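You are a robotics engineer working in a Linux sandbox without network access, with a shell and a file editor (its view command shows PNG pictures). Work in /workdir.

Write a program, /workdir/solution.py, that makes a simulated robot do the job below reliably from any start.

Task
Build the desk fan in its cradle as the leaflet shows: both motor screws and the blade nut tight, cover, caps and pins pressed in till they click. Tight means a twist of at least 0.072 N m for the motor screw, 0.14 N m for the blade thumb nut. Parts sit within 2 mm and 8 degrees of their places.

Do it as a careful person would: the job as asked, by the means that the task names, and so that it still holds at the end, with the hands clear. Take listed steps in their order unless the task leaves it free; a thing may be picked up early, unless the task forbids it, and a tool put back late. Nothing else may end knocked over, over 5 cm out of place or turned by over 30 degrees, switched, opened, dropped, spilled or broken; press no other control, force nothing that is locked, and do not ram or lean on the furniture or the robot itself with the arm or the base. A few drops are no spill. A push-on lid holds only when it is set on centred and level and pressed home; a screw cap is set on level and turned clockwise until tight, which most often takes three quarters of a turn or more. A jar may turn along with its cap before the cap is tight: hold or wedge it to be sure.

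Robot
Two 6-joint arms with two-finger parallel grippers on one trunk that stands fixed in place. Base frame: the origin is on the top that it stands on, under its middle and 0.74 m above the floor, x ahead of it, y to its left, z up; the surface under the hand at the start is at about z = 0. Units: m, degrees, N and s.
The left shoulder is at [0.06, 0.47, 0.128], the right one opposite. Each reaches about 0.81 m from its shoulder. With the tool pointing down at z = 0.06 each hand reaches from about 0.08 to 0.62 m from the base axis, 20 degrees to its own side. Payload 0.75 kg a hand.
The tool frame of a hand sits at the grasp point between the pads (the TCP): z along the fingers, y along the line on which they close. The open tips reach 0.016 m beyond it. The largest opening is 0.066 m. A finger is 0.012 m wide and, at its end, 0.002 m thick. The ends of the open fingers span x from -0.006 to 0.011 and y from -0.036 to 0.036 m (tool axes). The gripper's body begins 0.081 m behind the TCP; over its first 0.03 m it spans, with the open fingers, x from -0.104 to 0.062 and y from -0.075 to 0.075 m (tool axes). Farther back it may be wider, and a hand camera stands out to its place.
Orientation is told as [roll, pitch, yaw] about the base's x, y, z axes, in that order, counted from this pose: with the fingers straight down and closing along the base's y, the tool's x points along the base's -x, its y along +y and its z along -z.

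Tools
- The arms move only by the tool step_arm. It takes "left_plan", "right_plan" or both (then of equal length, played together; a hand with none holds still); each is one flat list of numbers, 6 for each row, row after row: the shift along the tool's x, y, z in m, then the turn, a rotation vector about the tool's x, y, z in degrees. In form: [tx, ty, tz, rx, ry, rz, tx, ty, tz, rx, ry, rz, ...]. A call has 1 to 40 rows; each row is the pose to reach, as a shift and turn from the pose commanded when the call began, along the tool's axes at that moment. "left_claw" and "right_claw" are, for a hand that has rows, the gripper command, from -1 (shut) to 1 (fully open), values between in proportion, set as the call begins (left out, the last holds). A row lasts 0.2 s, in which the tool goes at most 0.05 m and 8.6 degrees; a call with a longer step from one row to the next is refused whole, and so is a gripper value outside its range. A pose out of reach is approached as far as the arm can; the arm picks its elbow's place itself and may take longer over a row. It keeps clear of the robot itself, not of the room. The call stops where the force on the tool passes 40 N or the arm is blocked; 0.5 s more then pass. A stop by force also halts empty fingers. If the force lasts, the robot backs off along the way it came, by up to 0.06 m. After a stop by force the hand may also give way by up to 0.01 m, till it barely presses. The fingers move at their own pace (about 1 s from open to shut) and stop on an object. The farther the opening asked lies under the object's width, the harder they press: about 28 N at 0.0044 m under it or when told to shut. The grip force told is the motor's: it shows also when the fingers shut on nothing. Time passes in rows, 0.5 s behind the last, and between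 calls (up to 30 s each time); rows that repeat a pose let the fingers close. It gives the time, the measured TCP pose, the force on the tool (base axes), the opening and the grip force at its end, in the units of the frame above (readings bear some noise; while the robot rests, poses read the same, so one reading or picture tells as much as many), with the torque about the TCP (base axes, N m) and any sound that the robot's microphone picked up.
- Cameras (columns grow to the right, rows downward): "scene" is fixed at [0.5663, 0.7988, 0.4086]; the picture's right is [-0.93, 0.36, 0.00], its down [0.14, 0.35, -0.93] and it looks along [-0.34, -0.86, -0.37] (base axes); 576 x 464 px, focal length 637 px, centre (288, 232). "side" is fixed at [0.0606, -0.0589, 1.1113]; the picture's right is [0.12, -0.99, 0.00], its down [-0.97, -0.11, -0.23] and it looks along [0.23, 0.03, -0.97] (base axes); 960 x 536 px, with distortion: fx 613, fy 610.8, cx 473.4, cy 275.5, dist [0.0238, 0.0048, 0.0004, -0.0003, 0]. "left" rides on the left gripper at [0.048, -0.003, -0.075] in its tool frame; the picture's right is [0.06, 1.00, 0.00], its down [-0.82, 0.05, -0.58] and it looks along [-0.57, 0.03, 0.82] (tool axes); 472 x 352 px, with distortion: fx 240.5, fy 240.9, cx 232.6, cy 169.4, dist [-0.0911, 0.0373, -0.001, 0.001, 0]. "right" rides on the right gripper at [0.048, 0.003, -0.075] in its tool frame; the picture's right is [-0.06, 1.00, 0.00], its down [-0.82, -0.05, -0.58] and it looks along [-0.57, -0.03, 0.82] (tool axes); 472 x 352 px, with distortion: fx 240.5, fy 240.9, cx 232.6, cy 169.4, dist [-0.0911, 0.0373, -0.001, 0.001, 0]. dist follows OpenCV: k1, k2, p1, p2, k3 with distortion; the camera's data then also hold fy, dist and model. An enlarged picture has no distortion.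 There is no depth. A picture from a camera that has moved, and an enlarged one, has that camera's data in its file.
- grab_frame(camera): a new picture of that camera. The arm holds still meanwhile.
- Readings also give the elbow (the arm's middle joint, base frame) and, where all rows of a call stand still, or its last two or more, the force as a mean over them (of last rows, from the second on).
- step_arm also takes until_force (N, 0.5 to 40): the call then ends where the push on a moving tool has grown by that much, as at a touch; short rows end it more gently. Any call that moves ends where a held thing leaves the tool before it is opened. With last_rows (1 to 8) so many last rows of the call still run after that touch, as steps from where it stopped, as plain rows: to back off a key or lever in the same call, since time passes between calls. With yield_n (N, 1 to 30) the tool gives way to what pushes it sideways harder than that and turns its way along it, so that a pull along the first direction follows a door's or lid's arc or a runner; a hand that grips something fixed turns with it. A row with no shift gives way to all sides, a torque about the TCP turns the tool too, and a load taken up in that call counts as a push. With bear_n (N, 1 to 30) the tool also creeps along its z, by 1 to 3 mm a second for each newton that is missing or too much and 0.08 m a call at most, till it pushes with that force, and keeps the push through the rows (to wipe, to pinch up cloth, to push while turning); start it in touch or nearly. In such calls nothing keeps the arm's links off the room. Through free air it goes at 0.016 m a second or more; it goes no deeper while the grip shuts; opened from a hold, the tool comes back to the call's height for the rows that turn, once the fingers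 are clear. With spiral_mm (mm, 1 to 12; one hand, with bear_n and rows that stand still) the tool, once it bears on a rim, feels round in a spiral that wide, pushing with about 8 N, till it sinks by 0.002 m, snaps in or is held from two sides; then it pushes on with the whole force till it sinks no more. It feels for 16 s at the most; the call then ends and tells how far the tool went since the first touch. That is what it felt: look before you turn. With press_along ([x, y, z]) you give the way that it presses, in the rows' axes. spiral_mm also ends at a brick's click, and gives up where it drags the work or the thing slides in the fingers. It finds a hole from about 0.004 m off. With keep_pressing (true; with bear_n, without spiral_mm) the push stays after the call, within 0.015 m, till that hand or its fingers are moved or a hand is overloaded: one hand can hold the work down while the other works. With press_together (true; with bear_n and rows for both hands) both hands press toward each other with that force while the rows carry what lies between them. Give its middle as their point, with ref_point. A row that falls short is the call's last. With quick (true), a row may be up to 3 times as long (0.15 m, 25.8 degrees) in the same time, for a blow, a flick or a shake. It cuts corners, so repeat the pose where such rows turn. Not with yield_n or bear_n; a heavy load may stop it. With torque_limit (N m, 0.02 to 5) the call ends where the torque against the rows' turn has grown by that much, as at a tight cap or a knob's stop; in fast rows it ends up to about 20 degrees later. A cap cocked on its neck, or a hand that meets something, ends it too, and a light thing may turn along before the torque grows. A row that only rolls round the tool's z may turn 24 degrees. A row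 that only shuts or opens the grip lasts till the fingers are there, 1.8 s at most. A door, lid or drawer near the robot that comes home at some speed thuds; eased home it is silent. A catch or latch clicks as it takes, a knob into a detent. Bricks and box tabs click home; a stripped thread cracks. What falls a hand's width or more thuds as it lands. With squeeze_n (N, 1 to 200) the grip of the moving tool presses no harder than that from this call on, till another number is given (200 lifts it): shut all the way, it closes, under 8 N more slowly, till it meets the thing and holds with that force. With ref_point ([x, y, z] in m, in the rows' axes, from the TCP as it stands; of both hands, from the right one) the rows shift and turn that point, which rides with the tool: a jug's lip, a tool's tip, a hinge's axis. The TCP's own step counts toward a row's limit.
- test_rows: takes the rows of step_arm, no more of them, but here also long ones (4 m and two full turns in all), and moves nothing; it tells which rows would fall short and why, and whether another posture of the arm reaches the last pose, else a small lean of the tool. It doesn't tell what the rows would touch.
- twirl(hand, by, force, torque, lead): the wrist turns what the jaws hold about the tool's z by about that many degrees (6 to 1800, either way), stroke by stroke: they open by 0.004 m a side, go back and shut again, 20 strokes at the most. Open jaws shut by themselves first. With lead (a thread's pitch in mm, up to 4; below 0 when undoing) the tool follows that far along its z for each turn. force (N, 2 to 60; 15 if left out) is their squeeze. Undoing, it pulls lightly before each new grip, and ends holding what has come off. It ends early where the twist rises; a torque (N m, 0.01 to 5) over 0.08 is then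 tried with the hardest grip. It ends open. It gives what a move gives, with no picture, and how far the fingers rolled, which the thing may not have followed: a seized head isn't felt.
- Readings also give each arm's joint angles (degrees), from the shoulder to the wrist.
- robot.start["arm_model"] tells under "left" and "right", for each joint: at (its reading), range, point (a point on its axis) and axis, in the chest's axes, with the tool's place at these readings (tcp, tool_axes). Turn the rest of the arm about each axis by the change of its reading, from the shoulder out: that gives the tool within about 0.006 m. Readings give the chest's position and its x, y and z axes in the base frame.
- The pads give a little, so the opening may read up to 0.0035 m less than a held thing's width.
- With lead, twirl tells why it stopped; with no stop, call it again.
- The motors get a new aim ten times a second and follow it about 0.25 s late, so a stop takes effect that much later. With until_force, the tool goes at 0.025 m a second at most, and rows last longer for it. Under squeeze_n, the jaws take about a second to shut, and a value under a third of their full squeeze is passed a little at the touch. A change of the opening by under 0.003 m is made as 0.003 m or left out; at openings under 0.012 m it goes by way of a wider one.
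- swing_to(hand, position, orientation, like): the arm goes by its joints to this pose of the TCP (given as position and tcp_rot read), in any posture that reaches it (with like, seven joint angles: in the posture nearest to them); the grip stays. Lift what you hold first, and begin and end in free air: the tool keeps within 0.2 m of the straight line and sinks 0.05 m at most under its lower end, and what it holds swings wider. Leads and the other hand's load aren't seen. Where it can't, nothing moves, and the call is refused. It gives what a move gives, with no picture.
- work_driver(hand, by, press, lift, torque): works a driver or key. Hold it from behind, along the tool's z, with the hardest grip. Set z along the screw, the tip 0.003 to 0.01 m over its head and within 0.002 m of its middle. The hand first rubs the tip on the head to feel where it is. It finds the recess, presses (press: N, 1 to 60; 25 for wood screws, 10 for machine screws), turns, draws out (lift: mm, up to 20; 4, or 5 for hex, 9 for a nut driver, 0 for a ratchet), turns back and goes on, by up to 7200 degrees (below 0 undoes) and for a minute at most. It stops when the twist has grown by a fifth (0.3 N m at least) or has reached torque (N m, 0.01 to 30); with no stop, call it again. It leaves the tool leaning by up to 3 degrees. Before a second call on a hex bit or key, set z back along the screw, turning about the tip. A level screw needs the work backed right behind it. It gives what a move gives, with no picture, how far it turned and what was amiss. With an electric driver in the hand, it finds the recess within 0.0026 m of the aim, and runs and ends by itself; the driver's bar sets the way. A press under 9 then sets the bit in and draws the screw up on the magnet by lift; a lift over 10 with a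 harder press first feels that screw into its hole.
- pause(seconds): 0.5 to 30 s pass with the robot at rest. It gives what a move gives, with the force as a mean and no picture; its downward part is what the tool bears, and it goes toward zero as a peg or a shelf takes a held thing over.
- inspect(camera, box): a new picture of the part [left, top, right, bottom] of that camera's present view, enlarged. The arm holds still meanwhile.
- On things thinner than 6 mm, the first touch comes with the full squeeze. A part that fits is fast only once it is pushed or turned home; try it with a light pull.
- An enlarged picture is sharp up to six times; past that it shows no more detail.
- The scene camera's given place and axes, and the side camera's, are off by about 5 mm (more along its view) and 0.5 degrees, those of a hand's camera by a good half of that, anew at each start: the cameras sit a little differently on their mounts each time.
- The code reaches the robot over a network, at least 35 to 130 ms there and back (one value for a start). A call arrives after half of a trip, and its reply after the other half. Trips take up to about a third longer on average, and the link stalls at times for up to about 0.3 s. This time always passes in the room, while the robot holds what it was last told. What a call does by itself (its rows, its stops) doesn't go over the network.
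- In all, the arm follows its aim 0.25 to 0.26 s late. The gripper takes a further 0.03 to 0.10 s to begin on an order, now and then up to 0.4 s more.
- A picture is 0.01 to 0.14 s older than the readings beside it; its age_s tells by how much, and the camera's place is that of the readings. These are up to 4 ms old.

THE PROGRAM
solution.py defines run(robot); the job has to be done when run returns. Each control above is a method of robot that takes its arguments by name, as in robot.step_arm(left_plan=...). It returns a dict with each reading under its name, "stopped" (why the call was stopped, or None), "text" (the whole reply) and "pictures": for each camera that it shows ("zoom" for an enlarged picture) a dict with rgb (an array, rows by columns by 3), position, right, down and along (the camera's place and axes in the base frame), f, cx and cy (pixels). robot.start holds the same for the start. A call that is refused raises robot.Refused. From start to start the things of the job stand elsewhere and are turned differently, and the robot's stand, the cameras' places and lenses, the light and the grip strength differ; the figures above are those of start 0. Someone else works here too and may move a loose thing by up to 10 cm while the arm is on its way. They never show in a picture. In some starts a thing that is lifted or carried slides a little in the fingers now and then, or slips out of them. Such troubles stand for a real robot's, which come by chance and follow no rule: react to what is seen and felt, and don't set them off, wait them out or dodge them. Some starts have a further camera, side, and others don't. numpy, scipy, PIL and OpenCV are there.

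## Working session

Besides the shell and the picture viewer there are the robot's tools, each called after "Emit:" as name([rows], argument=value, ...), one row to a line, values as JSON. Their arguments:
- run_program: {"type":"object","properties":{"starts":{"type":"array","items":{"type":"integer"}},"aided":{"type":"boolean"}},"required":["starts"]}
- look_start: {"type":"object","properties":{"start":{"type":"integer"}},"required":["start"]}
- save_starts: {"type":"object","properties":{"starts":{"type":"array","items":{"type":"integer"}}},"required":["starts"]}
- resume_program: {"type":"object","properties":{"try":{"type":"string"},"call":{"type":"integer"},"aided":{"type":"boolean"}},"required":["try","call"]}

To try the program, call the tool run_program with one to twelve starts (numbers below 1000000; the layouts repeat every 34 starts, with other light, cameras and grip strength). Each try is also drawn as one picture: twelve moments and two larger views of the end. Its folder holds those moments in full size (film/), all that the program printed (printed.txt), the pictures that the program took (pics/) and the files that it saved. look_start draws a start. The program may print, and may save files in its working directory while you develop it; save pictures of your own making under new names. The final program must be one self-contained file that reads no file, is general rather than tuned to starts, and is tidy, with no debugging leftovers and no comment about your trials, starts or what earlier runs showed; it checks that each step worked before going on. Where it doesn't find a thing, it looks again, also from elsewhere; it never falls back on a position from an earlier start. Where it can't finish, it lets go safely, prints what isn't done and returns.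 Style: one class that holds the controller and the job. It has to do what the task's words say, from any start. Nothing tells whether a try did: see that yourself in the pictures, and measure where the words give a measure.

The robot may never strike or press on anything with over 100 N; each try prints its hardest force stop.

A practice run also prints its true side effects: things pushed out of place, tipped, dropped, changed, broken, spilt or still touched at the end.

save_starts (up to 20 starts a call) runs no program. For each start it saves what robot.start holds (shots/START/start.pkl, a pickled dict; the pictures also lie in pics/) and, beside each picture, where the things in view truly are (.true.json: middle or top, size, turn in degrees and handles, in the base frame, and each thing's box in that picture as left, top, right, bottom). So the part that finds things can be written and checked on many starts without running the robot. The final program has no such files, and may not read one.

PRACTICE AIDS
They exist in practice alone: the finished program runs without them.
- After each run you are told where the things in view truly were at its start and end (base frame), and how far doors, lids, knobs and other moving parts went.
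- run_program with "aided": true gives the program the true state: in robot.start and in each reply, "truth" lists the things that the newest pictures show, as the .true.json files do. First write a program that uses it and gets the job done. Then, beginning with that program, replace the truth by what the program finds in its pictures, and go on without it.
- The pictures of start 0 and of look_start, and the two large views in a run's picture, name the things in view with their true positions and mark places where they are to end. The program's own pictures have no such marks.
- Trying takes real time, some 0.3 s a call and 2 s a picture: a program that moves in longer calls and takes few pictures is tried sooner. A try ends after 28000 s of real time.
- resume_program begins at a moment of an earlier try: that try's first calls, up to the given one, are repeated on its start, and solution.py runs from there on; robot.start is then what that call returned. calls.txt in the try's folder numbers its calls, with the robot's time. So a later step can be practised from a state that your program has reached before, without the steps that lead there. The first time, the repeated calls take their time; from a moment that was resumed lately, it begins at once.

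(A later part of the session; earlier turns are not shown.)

```bash
cd /workdir; cat src/55_handle.py; cat src/50_things.py
```

```text
    # -------------------------------------------------------------- handling

    def pick(self, arm, thing, grasp):
        """Takes the thing up, steered by the camera."""
        part = thing.part
        self.park(self.other(arm))
        self.remember(arm, thing)
        self.set_claw(arm, grasp.opening)
        depth = max(self.blocks[thing.name][:, 6].max() * MM - apply(thing.pose @ grasp.pose, FINGER_ENDS)[2], 0)
        thing.tried.append(thing.pose @ grasp.pose)
        self.travel(arm, thing.pose @ grasp.pose @ shift(z=-depth - 0.035), rest=2)
        if not self.locate(arm, thing, 10):
            raise Trouble(f"the {part.name} isn't where it was")
        self.glide(arm, thing.pose @ grasp.pose @ shift(z=-0.018), rest=2)
        if not self.locate(arm, thing, 2) and not self.locate(arm, thing, 6):
            raise Trouble(f"the {part.name} isn't where it was")
        goal = thing.pose @ grasp.pose
        self.settle(arm, goal @ shift(z=-0.011), 0.6 if part is ROTOR else 0.9, height=2)
        lag = arm.lag.copy()
        self.glide(arm, goal, 0.004, rest=2, push=self.pushing(arm, goal[:3, 3], 2 * (part is ROTOR)))
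        if part is not ROTOR:
            self.settle(arm, goal, 0.9, height=0.7, tries=3)
        arm.lag = lag
        self.set_claw(arm, 0)
        pose = inverse(self.tool(arm)) @ thing.pose
        pose[1, 3] -= apply(pose @ grasp.pose, FINGER_ENDS)[1]
        arm.load = SimpleNamespace(thing=thing, part=part, pose=pose, taken=pose, width=grasp.width,
                                   home=self.tool(arm) @ pose, hold=inverse(pose))
        if grasp.rough and part.lies and 3 * MM < arm.width < 15 * MM:
            arm.load.width = arm.width
        if not self.holds(arm):
            arm.load = None
            self.set_claw(arm, grasp.opening)
            raise Trouble(f"the fingers missed the {part.name}")
        del self.blocks[thing.name]
        thing.since, thing.pressed = len(self.heard), False
        self.glide(arm, raised(self.tool(arm), 0.078 if part is DRIVER else 0.022), 0.005, rest=1)
        if not self.check_load(arm) and not grasp.rough:
            raise Trouble(f"the {part.name} isn't seen in the fingers")

    def lower(self, arm, seat, entry):
        """Lowers the held thing onto the seat till it gets there or stops; returns how far (mm) it stays above."""
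        load = arm.load
        push = self.pushing(arm, seat[:3, 3], 3)
        for stage in np.linspace(entry + 2, 0, int(entry / (20 if entry > 30 else 6)) + 2)[1:]:
            self.glide(arm, raised(seat, stage * MM) @ inverse(load.pose), 0.003, rest=2, push=push, learn=False)
            height = ((self.tool(arm) @ load.pose)[2, 3] - seat[2, 3]) / MM
            if height > stage + 2.5:
                break
        return height

    def insert(self, arm, guide, place, entry, proud):
        """Takes the held thing to its place in the guide's frame.

        entry: how far (mm) above its place it first meets something. proud: how far above it may stay.
        """
        load = arm.load

        def goal(height):
            return raised(guide.pose @ place, height * MM) @ inverse(load.pose)

        self.travel(arm, goal(entry + 22), rest=2)
        for attempt in range(13):
            for height in (entry + 8, entry + 2)[attempt > 0:]:
                self.check_load(arm)
                if guide.part is not None and load.part not in (COVER, GUARD, PIN):
                    self.locate(arm, guide, 2)
                self.glide(arm, goal(height), 0.006, rest=2)
            nudge = shift(*apply(turn(z=137.5 * attempt), (0.65 * MM * np.sqrt(attempt), 0, 0)))
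            self.settle(arm, nudge @ goal(entry + 2), 0.45, load.pose[:3, 3], 1.0)
            if self.lower(arm, nudge @ guide.pose @ place, entry) < proud:
                return
            self.relax(arm)
            self.glide(arm, goal(entry + 7), 0.004, rest=2, learn=False)
        raise Trouble(f"the {load.part.name} doesn't go in")

    def let_go(self, arm, back=0.03):
        load = arm.load
        self.relax(arm)
        self.note_thing(load.thing, self.tool(arm) @ load.pose)
        arm.load = None
        self.set_claw(arm, load.width + (4 if load.part is BATTERY else 24 if load.part is DRIVER else 7) * MM)
        self.glide(arm, self.tool(arm) @ shift(z=-back), 0.006, rest=2)

    def put_down(self, arm, seat, hold):
        """Sets the held thing down where it came from, or on the bare bench.

        hold: the tool's pose in the thing's frame as it was taken. If the thing has turned in the
        fingers since, and has no way up or can't be levelled, the hand keeps to that.
        """
        load, thing = arm.load, arm.load.thing
        if thing.part in (DRIVER, SCREW) and tilt(seat) < 30:
            self.insert(arm, BENCH_TOP, seat, 68 if thing.part is DRIVER else 10, 6)
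        else:
            self.travel(arm, raised(seat @ hold, 0.03), rest=2)
            self.check_load(arm)
            if tilt(seat) > 30 or posture(arm.base, seat @ inverse(load.pose)) is None:
                lowest = [(apply(pose, load.part.balls[:, :3])[:, 2] - load.part.balls[:, 3]).min()
                          for pose in (seat, seat @ hold @ load.pose)]
                seat = raised(seat @ hold @ load.pose, lowest[0] - lowest[1])
            self.glide(arm, raised(seat, 6 * MM) @ inverse(load.pose), 0.006, rest=2)
            self.lower(arm, seat, 3)
        self.let_go(arm, 0.09 if thing.part is DRIVER else 0.03)
        self.note_thing(thing, seat)

    def set_aside(self, thing, seats=(), touching=(), neighbours=True):
        """Moves a thing to the open bench, or else takes a step to make room for the fingers round it."""
        def cost(other, **options):
            return min((pick[0] for pick in self.picks(other, True, **options)), default=np.inf)

        own = cost(thing)
        loose = [other for other in self.things if other is not thing and other.name in self.blocks
                 and not other.fitted and other.part not in (DRIVER, SCREW) and own > AWKWARD and neighbours]
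        for other in sorted(loose, key=lambda other: self.gaps(self.middle(thing), blocks=self.blocks[other.name]))[:3]:
            if cost(thing, ignore=[other.name]) < own - 8 and cost(other) < own:
                return self.persist(other, self.set_aside, other, neighbours=False)
        way = self.plan_aside(thing, self.picks(thing, True), seats, touching) if own < np.inf else None
        slide = self.plan_shove(thing) if way is None or own > AWKWARD else None
        if slide and (way is None or slide.cost < own + 8):
            return self.shove(thing, slide)
        if way is None:
            raise Trouble(f"the fingers can't get at the {thing.part.name}")
        self.pick(way.arm, thing, way.grasp)
        self.put_down(way.arm, way.seat, way.grasp.pose)
        if thing.part.lies:
            self.find(thing)

    def stand_up(self, thing):
        """Puts a screw that has fallen back in the rack, or a tipped motor back on its base."""
        if thing.part is SCREW:
            standing = [screw.pose[:3, 3] for screw in self.all_of(SCREW) if screw.pose is not None]
            seats = [shift(*spot) @ turn(z=yaw) for spot in POSTS[:4] if norm(standing - spot).min() > 0.01
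                     for yaw in range(0, 360, 30)]
        else:
            seats = [rest for spot in self.free_spots(thing)[:6] for rest in self.rests(thing, spot, shift())]
        way = self.fetch(thing, seats, ["rack"])
        self.insert(way.arm, BENCH_TOP, way.seat, *(9, 5) if thing.part is SCREW else (3, 3))
        self.let_go(way.arm)
        thing.part = MOTOR if thing.part is TIPPED_MOTOR else thing.part
        self.note_thing(thing, way.seat)
        if not self.look_at(thing, True):
            raise Trouble(f"the {thing.part.name} doesn't stand")

    def shove(self, thing, way):
        """Slides a thing away from what is in the fingers' way."""
        arm = way.arm
        thing.tried.append(way.start)
        self.park(self.other(arm))
        self.remember(arm, thing)
        self.set_claw(arm, way.opening)
        self.travel(arm, way.start @ shift(z=-0.04), rest=2)
        self.settle(arm, way.start @ shift(z=-0.018), 0.9, height=2)
        self.glide(arm, way.start, 0.004, rest=2, learn=False)
        self.set_claw(arm, 0)
        self.glide(arm, way.end, 0.003, rest=2, learn=False)
        self.set_claw(arm, way.opening)
        clear = blend(way.end, way.start, 0 if way.opening else 0.15) @ shift(z=-0.04)
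        self.glide(arm, clear, 0.006, rest=1, learn=False)
        self.note_thing(thing, way.pose)
        self.find(thing)

    def fetch(self, thing, seats, touching):
        """Takes the thing up in a way that suits one of the seats, by way of the open bench if need be.

        A thing that will hide the housing is fetched only after a look at that from where the hand will be.
        """
        for relays in range(5):
            way = self.plan(thing, self.picks(thing), seats, touching)
            if way is not None and (way.cost < 24 or relays or thing.part in (SCREW, DRIVER)):
                if thing.part in (COVER, GUARD):
                    self.park(self.other(way.arm))
                    self.set_claw(way.arm, way.grasp.opening)
                    self.travel(way.arm, raised(way.seat @ way.grasp.pose, 0.04), rest=2)
                    self.locate(way.arm, self.the(HOUSING), 4)
                self.pick(way.arm, thing, way.grasp)
                way.grasp.pose = inverse(way.arm.load.pose)
                way = self.plan(thing, [(0, way.arm, way.grasp)], seats, touching)
                if way is None:
                    raise Trouble(f"the {thing.part.name} has turned in the fingers")
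                return way
            self.set_aside(thing, seats, touching)
        raise Trouble(f"no way to take the {thing.part.name} to its place")

    def thumb(self, thing, top):
        """Presses on the top (mm) of a thing with shut fingers till it snaps in, and a little harder."""
        spot, near = apply(thing.pose, (0, 0, top * MM)), [other.name for other in self.things if other.fitted]
        near.append(thing.name)
        ways = [(arm, tool_at(lying(*spot[:2], yaw, spot[2]))) for arm in self.arms for yaw in range(0, 360, 30)]
        arm, goal = min(ways, key=lambda way: self.ease(way[0], [way[1], raised(way[1], 0.03)], 0, near)
                        + 4 * (norm(self.tool(way[0])[:3, 3] - spot) > 0.15))
        self.park(self.other(arm))
        self.set_claw(arm, 0)
        self.travel(arm, raised(goal, 0.025), rest=2)
        self.settle(arm, raised(goal, 0.005), 0.8)
        thing.pressed, beyond = True, 0
        for _ in self.press(arm, goal, FINGER_ENDS, range(3, 29, 2)):
            beyond += self.snapped(thing)
            if beyond > 2:
                break
        self.relax(arm)
        self.glide(arm, raised(self.tool(arm), 0.03), 0.006, rest=2)

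    def sounded(self, sound, since):
        return any(sound in heard for heard in self.heard[since:])

    def snapped(self, thing):
        """Whether a snap was heard since the thing was last taken up."""
        return self.sounded("snap", thing.since)

    # -------------------------------------------------------------- recovery

    def recover(self):
        """Frees both hands and lifts them clear, after a step went wrong."""
        for arm in self.arms:
            if arm.load is not None and not self.holds(arm):
                thing, last = arm.load.thing, self.tool(arm) @ arm.load.pose
                self.note_thing(thing, raised(last, arm.load.home[2, 3] - last[2, 3]))
                arm.load, thing.fallen = None, True
            if self.room(arm, self.angles(arm)) < 0.02:
                self.relax(arm)
                if arm.load is None:
                    self.set_claw(arm, arm.width + 5 * MM)
                    self.send(arm, [arm.aim @ shift(z=-0.006 * i) for i in range(1, 7)])
                self.send(arm, [raised(arm.aim, 0.006 * i) for i in range(1, 7)])
        for arm in self.arms:
            if arm.load is not None:
                self.park(self.other(arm))
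                self.put_down(arm, arm.load.home, arm.load.hold)

    def give_up(self):
        """Lets go of what the hands hold: where it came from, or else straight below."""
        for _ in range(2):
                return self.recover()
        for arm in self.arms:
            if arm.load is not None:
                with contextlib.suppress(Trouble):
                    self.send(arm, [raised(arm.aim, -0.005 * i) for i in range(1, 41)], until_force=10)
                with contextlib.suppress(Trouble):
                    self.let_go(arm, 0.05)

    def persist(self, thing, step, *arguments, **options):
        """Does a step with a thing; if that goes wrong, looks for the thing afresh and tries again."""
        for attempt in range(6):
            try:
                if attempt:
                    self.recover()
                if thing is not None and (attempt or thing.pose is None):
                    self.find(thing)
                return step(*arguments, **options)
            except (Trouble, ValueError, cv2.error, self.robot.Refused) as trouble:
                print(f"{self.reply['clock']:.0f} s: {trouble}")
                if attempt == 5:
                    raise

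    # ---------------------------------------------------------------- things

    def add_thing(self, part, pose):
        thing = SimpleNamespace(part=part, name=f"{part.name} {len(self.things)}", fitted=False, tight=False,
                                pressed=False, fallen=False, since=0, tried=[])
        self.things.append(thing)
        self.note_thing(thing, pose)
        return thing

    def note_thing(self, thing, pose, anchor=True):
        """Records where a thing is (None: unknown) and the room that it takes.

        anchor: whether later looks are to keep to this height.
        """
        thing.pose, part = pose, thing.part
        if pose is None:
            self.blocks.pop(thing.name, None)
            return
        if anchor:
            thing.height = apply(pose, part.model.middle)[2]
        if tilt(pose) < 12:
            blocks = HOLLOW if part is HOUSING and thing.fitted else part.blocks
            blocks = blocks + (0, 0, heading(pose), 0, 0, 0, pose[2, 3] / MM)
            blocks[:, :2] = apply(pose, blocks[:, :3] * (MM, MM, 0))[:, :2] / MM
        else:
            thing.pose = belly_down(pose) if part.lies and tilt(pose) < 168 else pose
            balls = part.balls[part.balls[:, 3] > MM] if part.lies else part.balls
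            (x, y, z), r = apply(pose, balls[:, :3]).T / MM, balls[:, 3] / MM
            blocks = np.c_[x, y, 0 * r, r, r, r, z + r]
        self.blocks[thing.name] = blocks

    def all_of(self, part):
        return [thing for thing in self.things if thing.part is part]

    def the(self, part):
< truncated lines 292-309 >
...creens

    def close_up(self, arm, part, pose, margin):
        return self.picture(arm, apply(pose, part.balls[:, :3]), margin + part.balls[:, 3].max() / MM)

    @staticmethod
    def slack(part, aside, up, lean, spin):
        return aside, aside, up, lean, lean, spin if part.fold else 0.01

    def locate(self, arm, thing, radius, askew=False):
        """Fits a thing in a new picture; it is sought that far (mm) from where it was.

        askew: whether it may also be higher or lower, or tilted.
        """
        part, screens, upright = thing.part, self.screens(arm, thing), tilt(thing.pose) < 30 or not thing.part.lies
        picture = self.close_up(arm, part, thing.pose, radius + 3)
        guesses = [thing.pose]
        if radius > 3:
            yaws = (-5, 0, 5)
            if upright and (radius > 10 or not part.fold):
                yaws = range(0, 360 // (part.fold or 360), 4)
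            guesses += self.search(part.model, picture, thing.pose, radius, yaws, 1, 2, screens)
        free, reach, least = 8 if radius > 3 else 2, 2 + askew, 0.0
        if part is SCREW and upright:
            leans = ((0, 0), (10, 0), (-10, 0), (0, 10), (0, -10))[:5 if askew else 1]
            leans = [shift(z=0.016) @ turn(x, y) @ shift(z=-0.016) for x, y in leans]
            guesses, reach, least = [guess @ lean for guess in guesses for lean in leans], 1.2, 0.6 if askew else 0.48
        slack = self.slack(part, free, *(3, 4) if askew else (1.5, 0.4), free) if upright else (1, 8, 8, 10, 2, 0.01)
        fits = [self.fit(part.model, [picture], guess, slack, reach, screens,
                         raised(guess, thing.height - apply(guess, part.model.middle)[2])) for guess in guesses]
        best = max(fits, key=lambda fit: fit.merit)
        clear = self.proof(part.model, best.pose, picture, screens) > best.shown * (0.3 if part is SCREW else 0.45)
        if clear and best.share > 0.5 and best.exact > least and best.count > (50 if thing.fitted else 25):
            self.note_thing(thing, best.pose, askew)
            return True
        return False

    def look_at(self, thing, askew=False):
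        """Takes a camera to where the thing was; returns the arm that then sees it, or None."""
        middle = self.middle(thing)
        for arm in self.nearer(middle):
            if self.go_and_see(arm, middle, 0.14 + thing.part.radius, middle[2] + 0.05, scatter=10):
                return arm if self.locate(arm, thing, 12, askew) else None
        return None

    def check_load(self, arm):
        """Fits the held thing in a new picture; tells whether it was seen."""
        load, part = arm.load, arm.load.part
        if not self.holds(arm):
            raise Trouble(f"the {part.name} isn't held")
        picture = self.close_up(arm, part, self.tool(arm) @ load.pose, 7)
        bit = apply(picture.tool @ load.pose, [(0, 0, 0), (0, 0, 0.06)])
        details = [self.picture(arm, bit, 10, 6)] if part is DRIVER else []
        pivot, small = picture.tool @ shift(*FINGER_ENDS), part in (SCREW, PIN)
        slack = self.slack(part, 2, 1.5, 6 if small else 3, 3)
        slips, rolls = (0, 1, -1) if part is SCREW else (0,), (0, 6, -6) if small else (0,)
        near = list(itertools.product(slips, (0,), (0, 6, -6), rolls, (0,)))
        far = [(*slid, 0, 0) for slid in itertools.product((0, 4, -4), (0, 4, -3), (0, 12, -12, 24, -24)) if any(slid)]
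        far += itertools.product((0,), (0,), (0, 12, -12), (0,), (10, -10, 20, -20))
        fits = []
        for slides, least in ((near, 0.85 if small else 0.6), (far, 0.7 if small else 0.45)):
            for x, z, lean, roll, skew in slides:
                moved = pivot @ shift(x * MM, 0, z * MM) @ turn(roll, lean, skew) @ shift(*-FINGER_ENDS)
                fit = self.fit(part.model, [picture, *details], moved @ load.pose, slack, 1.2 if part is SCREW else 2.5,
                               prior=picture.tool @ load.taken if slides is near else None)
                fits.append((fit.merit * (1 if slides is near else 0.8), slides is far, fit))
            _, slid, best = max(fits, key=lambda item: item[0])
            if best.share > least and best.count > 20:
                load.pose = inverse(picture.tool) @ best.pose
                if slid or norm(step_of(inverse(load.taken) @ load.pose) / UNITS / slack) > 2.5:
                    load.taken = load.pose
                return True
        return False

    @staticmethod
    def holds(arm):
        return arm.load.width - min(5 * MM, arm.load.width / 2) < arm.width < arm.load.width + 3.5 * MM

    # ------------------------------------------------------------- searching

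    @staticmethod
    def attitudes(part, tumbled):
        """How a loose part may lie at the origin, each with the turns on the level that make it look different.

        tumbled: whether it may be propped up any way.
        """
        if part.lies:
            propped = [(part.level, lean) for lean in range(180, 40 if part is TIPPED_MOTOR else 0, -22)]
            lies = propped if tumbled else part.lies
            return [(lie(part, height, lean), range(0, 360 if 10 < lean < 170 else 1, 8)) for height, lean in lies]
        pitch = 360 // (part.fold or 360)
        leans = [shift(z=0.009 * lean * part.radius) @ turn(y=lean) @ turn(z=spin)
                 for lean in (17, 34, 51)[:3 if tumbled else 1] for spin in range(0, pitch, 45 if tumbled else 60)]
        return [(shift(), range(0, pitch, 5))] + [(lean, range(0, 360, 5 if part.fold else 45)) for lean in leans]

    def likeness(self, part, pictures, guess, screens):
        """How well all the pictures bear out the part near the guess, and its fit in each."""
        poses, slack = [guess] * len(pictures), self.slack(part, 6, 6, 14, 14)
        for reach in (3, 1):
            fits = [self.fit(part.model, [picture], pose, slack, reach, screens)
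                    for picture, pose in zip(pictures, poses)]
            poses = [fit.pose for fit in fits]
        found = sum(fit.exact * fit.shown + self.proof(part.model, fit.pose, picture, screens)
                    for picture, fit in zip(pictures, fits))
        apart = step_of(shift(*-part.model.middle) @ inverse(poses[0]) @ poses[-1] @ shift(*part.model.middle)) / UNITS
        balls = part.balls[part.balls[:, 3] > MM * bool(part.lies)]
        fixtures = np.vstack([self.blocks[name] for name in ("plate", "brackets", "rack")])
        sunk = max(min((balls[:, 3] - self.gaps(apply(pose, balls[:, :3]), blocks=fixtures)).max() for pose in poses),
                   -self.gaps(apply(poses[0], part.model.middle)) - 3 * MM) / MM
        share = found / (2 * max(sum(fit.shown for fit in fits), 130) + 20) - max(sunk - 2, 0) / 20
        return share - max(norm(apart[3:5]) - 8, 0) / 100 - max(norm(apart[:3]) - 5, 0) / 50, fits

    def seen(self, kinds, pictures, rests, radius, tumbled):
        """The kind and pose of a loose part that all the pictures show that near (mm) to a resting place, or None."""
        screens = [(CRADLE, shift())]
        screens += [(thing.part.model, thing.pose) for thing in self.things if thing.fitted and thing.part is not ROTOR]
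        best, kind = (0.61, ()), None
        for part, picture, rest in itertools.product(kinds, pictures, rests):
            grain = max(part.radius / (22 * MM), radius / 25, 1)
            guesses = [guess for pose, yaws in self.attitudes(part, tumbled)
                       for guess in self.search(part.model, picture, shift(*rest) @ pose, radius, yaws, grain, 2)]
            slack = self.slack(part, 6, 6, 14, 14)
            fits = [self.fit(part.model, [picture], guess, slack, 2.5 * grain, screens) for guess in guesses]
            for rough in sorted(fits, key=lambda fit: -fit.merit)[:4 if tumbled else 3]:
                result = self.likeness(part, pictures, rough.pose, screens)
                if result[0] > best[0]:
                    best, kind = result, part
        views = [(picture, fit.pose) for picture, fit in zip(pictures, best[1]) if fit.count > 30]
        if not views:
            return None
        middles = np.array([apply(pose, kind.model.middle) for _, pose in views])
        rays = unit(middles - [inverse(picture.view)[:3, 3] for picture, _ in views])
        weights = np.eye(3) - 0.9 * rays[:, :, None] * rays[:, None]
        middle = np.linalg.solve(weights.sum(0), np.einsum("nij,nj->i", weights, middles))
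        return SimpleNamespace(part=kind, pose=self.at_rest(kind, middle, blend(views[0][1], views[-1][1], 0.5)))

    def at_rest(self, part, middle, attitude):
        """The pose of a part with that middle and attitude, made exact if it is nearly flat on bench or cradle."""
        (x, y, _), height, lean = attitude[:3, 2], middle[2] / MM, tilt(attitude)
        plate = 8 * (self.gaps(middle * (1, 1, 0), blocks=self.blocks["plate"]) < 0)
        usual = (part.lies[0], part.lies[-1]) if part.lies else [(part.model.middle[2] / MM, 0)]
        flats = [(flat + rise, slope) for flat, slope in usual for rise in (0, plate)]
        near = 2.6 if part.lies else 4
        alike = [flat for flat in flats if abs(flat[0] - height) < near and abs(flat[1] - lean) < 4]
        height, lean = alike[0] if alike else (height - 0.7, lean)
        pose = lying(*middle[:2], np.degrees(np.arctan2(y, x))) @ lie(part, height, lean)
        return pose if part.lies else pose @ turn(z=heading(inverse(pose) @ attitude))

    def examine(self, kinds, spot, floors, radius=10, tumbled=False):
        """Finds out from two sides how a loose part lies on one of the floors, that near (mm) to a spot; or None."""
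        part = kinds[0]
        reach = max(part.model.middle[2], part.radius) + 3 * MM
        radius = max(radius, kinds[-1].radius / MM * bool(kinds[-1].lies))
        rests = np.array([(*spot, floor * MM) for floor in sorted(floors)])
        points = rests + (0, 0, part.level * MM)
        for arm in self.nearer(spot):
            pictures = [self.picture(arm, points, radius + reach / MM) for slant in ((12, 22), (12, -22))
                        if self.go_and_see(arm, points[-1], 0.12 + reach + radius * MM, points[-1, 2] + 0.05, slant, 7)]
            if pictures:
                return self.seen(kinds, pictures, rests, radius, tumbled)
        return None

    def remember(self, arm, thing):
        """Takes two pictures of the cradle, against which a small thing will stand out should it fall there."""
        if thing.part.radius < 0.05 and thing.part is not DRIVER:
            self.scenes = {thing.name: [(arm, self.panorama(arm)) for aside in (20, -20)
                                        if self.go_and_see(arm, (0.025, 0, 0.03), 0.31, 0.15, (10, aside), 4)]}

    def changes(self, thing):
        """The places round the cradle where something of the thing's size has turned up since it was taken."""
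        size = min(max(thing.part.radius, thing.part.model.middle[2]), 0.025)
        grid = np.mgrid[-0.16:0.19:0.003, -0.19:0.19:0.003, 0.003:0.09:0.003].reshape(3, -1).T
        score = np.full(len(grid), float(thing.name in self.scenes))
        for arm, before in self.scenes.get(thing.name, ()):
            self.park(self.other(arm))
            self.travel(arm, before.read + arm.zeros, rest=2)
            self.set_claw(arm, OPEN)
            self.settle(arm, before.tool, 0.6)
            after = self.panorama(arm)
            change = cv2.GaussianBlur(self.difference(before, after), (0, 0), size * after.f / 0.6)
            change, pixels = np.pad(change, 1, constant_values=0.04), self.project(after, grid)[0] + 1.5
            columns, rows = np.clip(pixels, 0, np.array(change.shape[::-1]) - 1).astype(int).T
            score *= change[rows, columns]
        grid, score, middles = grid[score > 0.01], score[score > 0.01], []
        for middle in grid[np.argsort(-score)][:20000]:
            if len(middles) < 3 and all(norm(middle - other) > 2 * size for other in middles) \
                    and -2 * MM < min(self.gaps(middle), middle[2]) < size + 3 * MM:
                middles.append(middle)
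        return middles

    def known(self, found):
        """Whether what was found is a thing whose place is known already."""
        return any(norm(self.middle(found) - self.middle(thing)) < 0.006
                   for thing in self.all_of(found.part) if thing.pose is not None)

    def strays(self, kinds, pictures, floors=(0,)):
        """Yields what the pictures lead to of loose parts that aren't known yet."""
        tried = []
        for part, floor in itertools.product(kinds, floors):
            for middle in self.suspects(part, pictures, floor):
                known = [self.middle(thing) for thing in self.all_of(part) if thing.pose is not None]
                if all(norm(middle - other) > 0.011 for other in known + tried):
                    tried.append(middle)
                    found = self.examine(kinds, middle[:2], [floor])
                    if found and not self.known(found):
                        yield found

    def find_pins(self, pictures):
        lost = [pin for pin in self.all_of(PIN) if pin.pose is None]
        for pin, found in zip(lost, self.strays([PIN], pictures)):
            self.note_thing(pin, found.pose)

    def sightings(self, thing, spot):
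        """Yields what ever wider looks find of a thing: at a spot, in the cradle, round about, all over the bench."""
        kinds = [MOTOR, TIPPED_MOTOR] if thing.part in (MOTOR, TIPPED_MOTOR) else [thing.part]
        rounds = [SPOTS, [(x + 0.06, y - 0.07) for x, y in SPOTS]]
        if spot is not None:
            if not thing.fallen:
                yield self.examine(kinds, spot, self.floors([spot], 0.012 + thing.part.radius / 2), 12)
            for middle in self.changes(thing):
                yield self.examine(kinds, middle[:2], [middle[2] / MM - kinds[-1].level], 10, True)
            floors = self.floors([spot], 0.035 + thing.part.radius / 2)
            yield self.examine(kinds, spot, floors, 35, thing.part.radius > 0.05)
            rounds = [[spot], spot + 0.08 * np.array(CORNERS)] + rounds
        for spots in rounds:
            pictures = self.sweep(spots)
            if pictures:
                yield from self.strays(kinds, pictures, self.floors(spots, 0.09))

    def find(self, thing):
        """Looks for a thing where it was last, then farther and farther off."""
        last, spot = thing.pose, None if thing.pose is None else self.middle(thing)[:2]
        upright = last is not None and not thing.fallen and tilt(last) < 30
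        if upright and any(self.look_at(thing, True) for _ in range(2)):
            return
        self.note_thing(thing, None)
        for found in self.sightings(thing, spot):
            if found and not self.known(found):
                thing.part, thing.fallen = found.part, False
                return self.note_thing(thing, found.pose)
        self.note_thing(thing, last)
        raise Trouble(f"the {thing.part.name} wasn't found")
```

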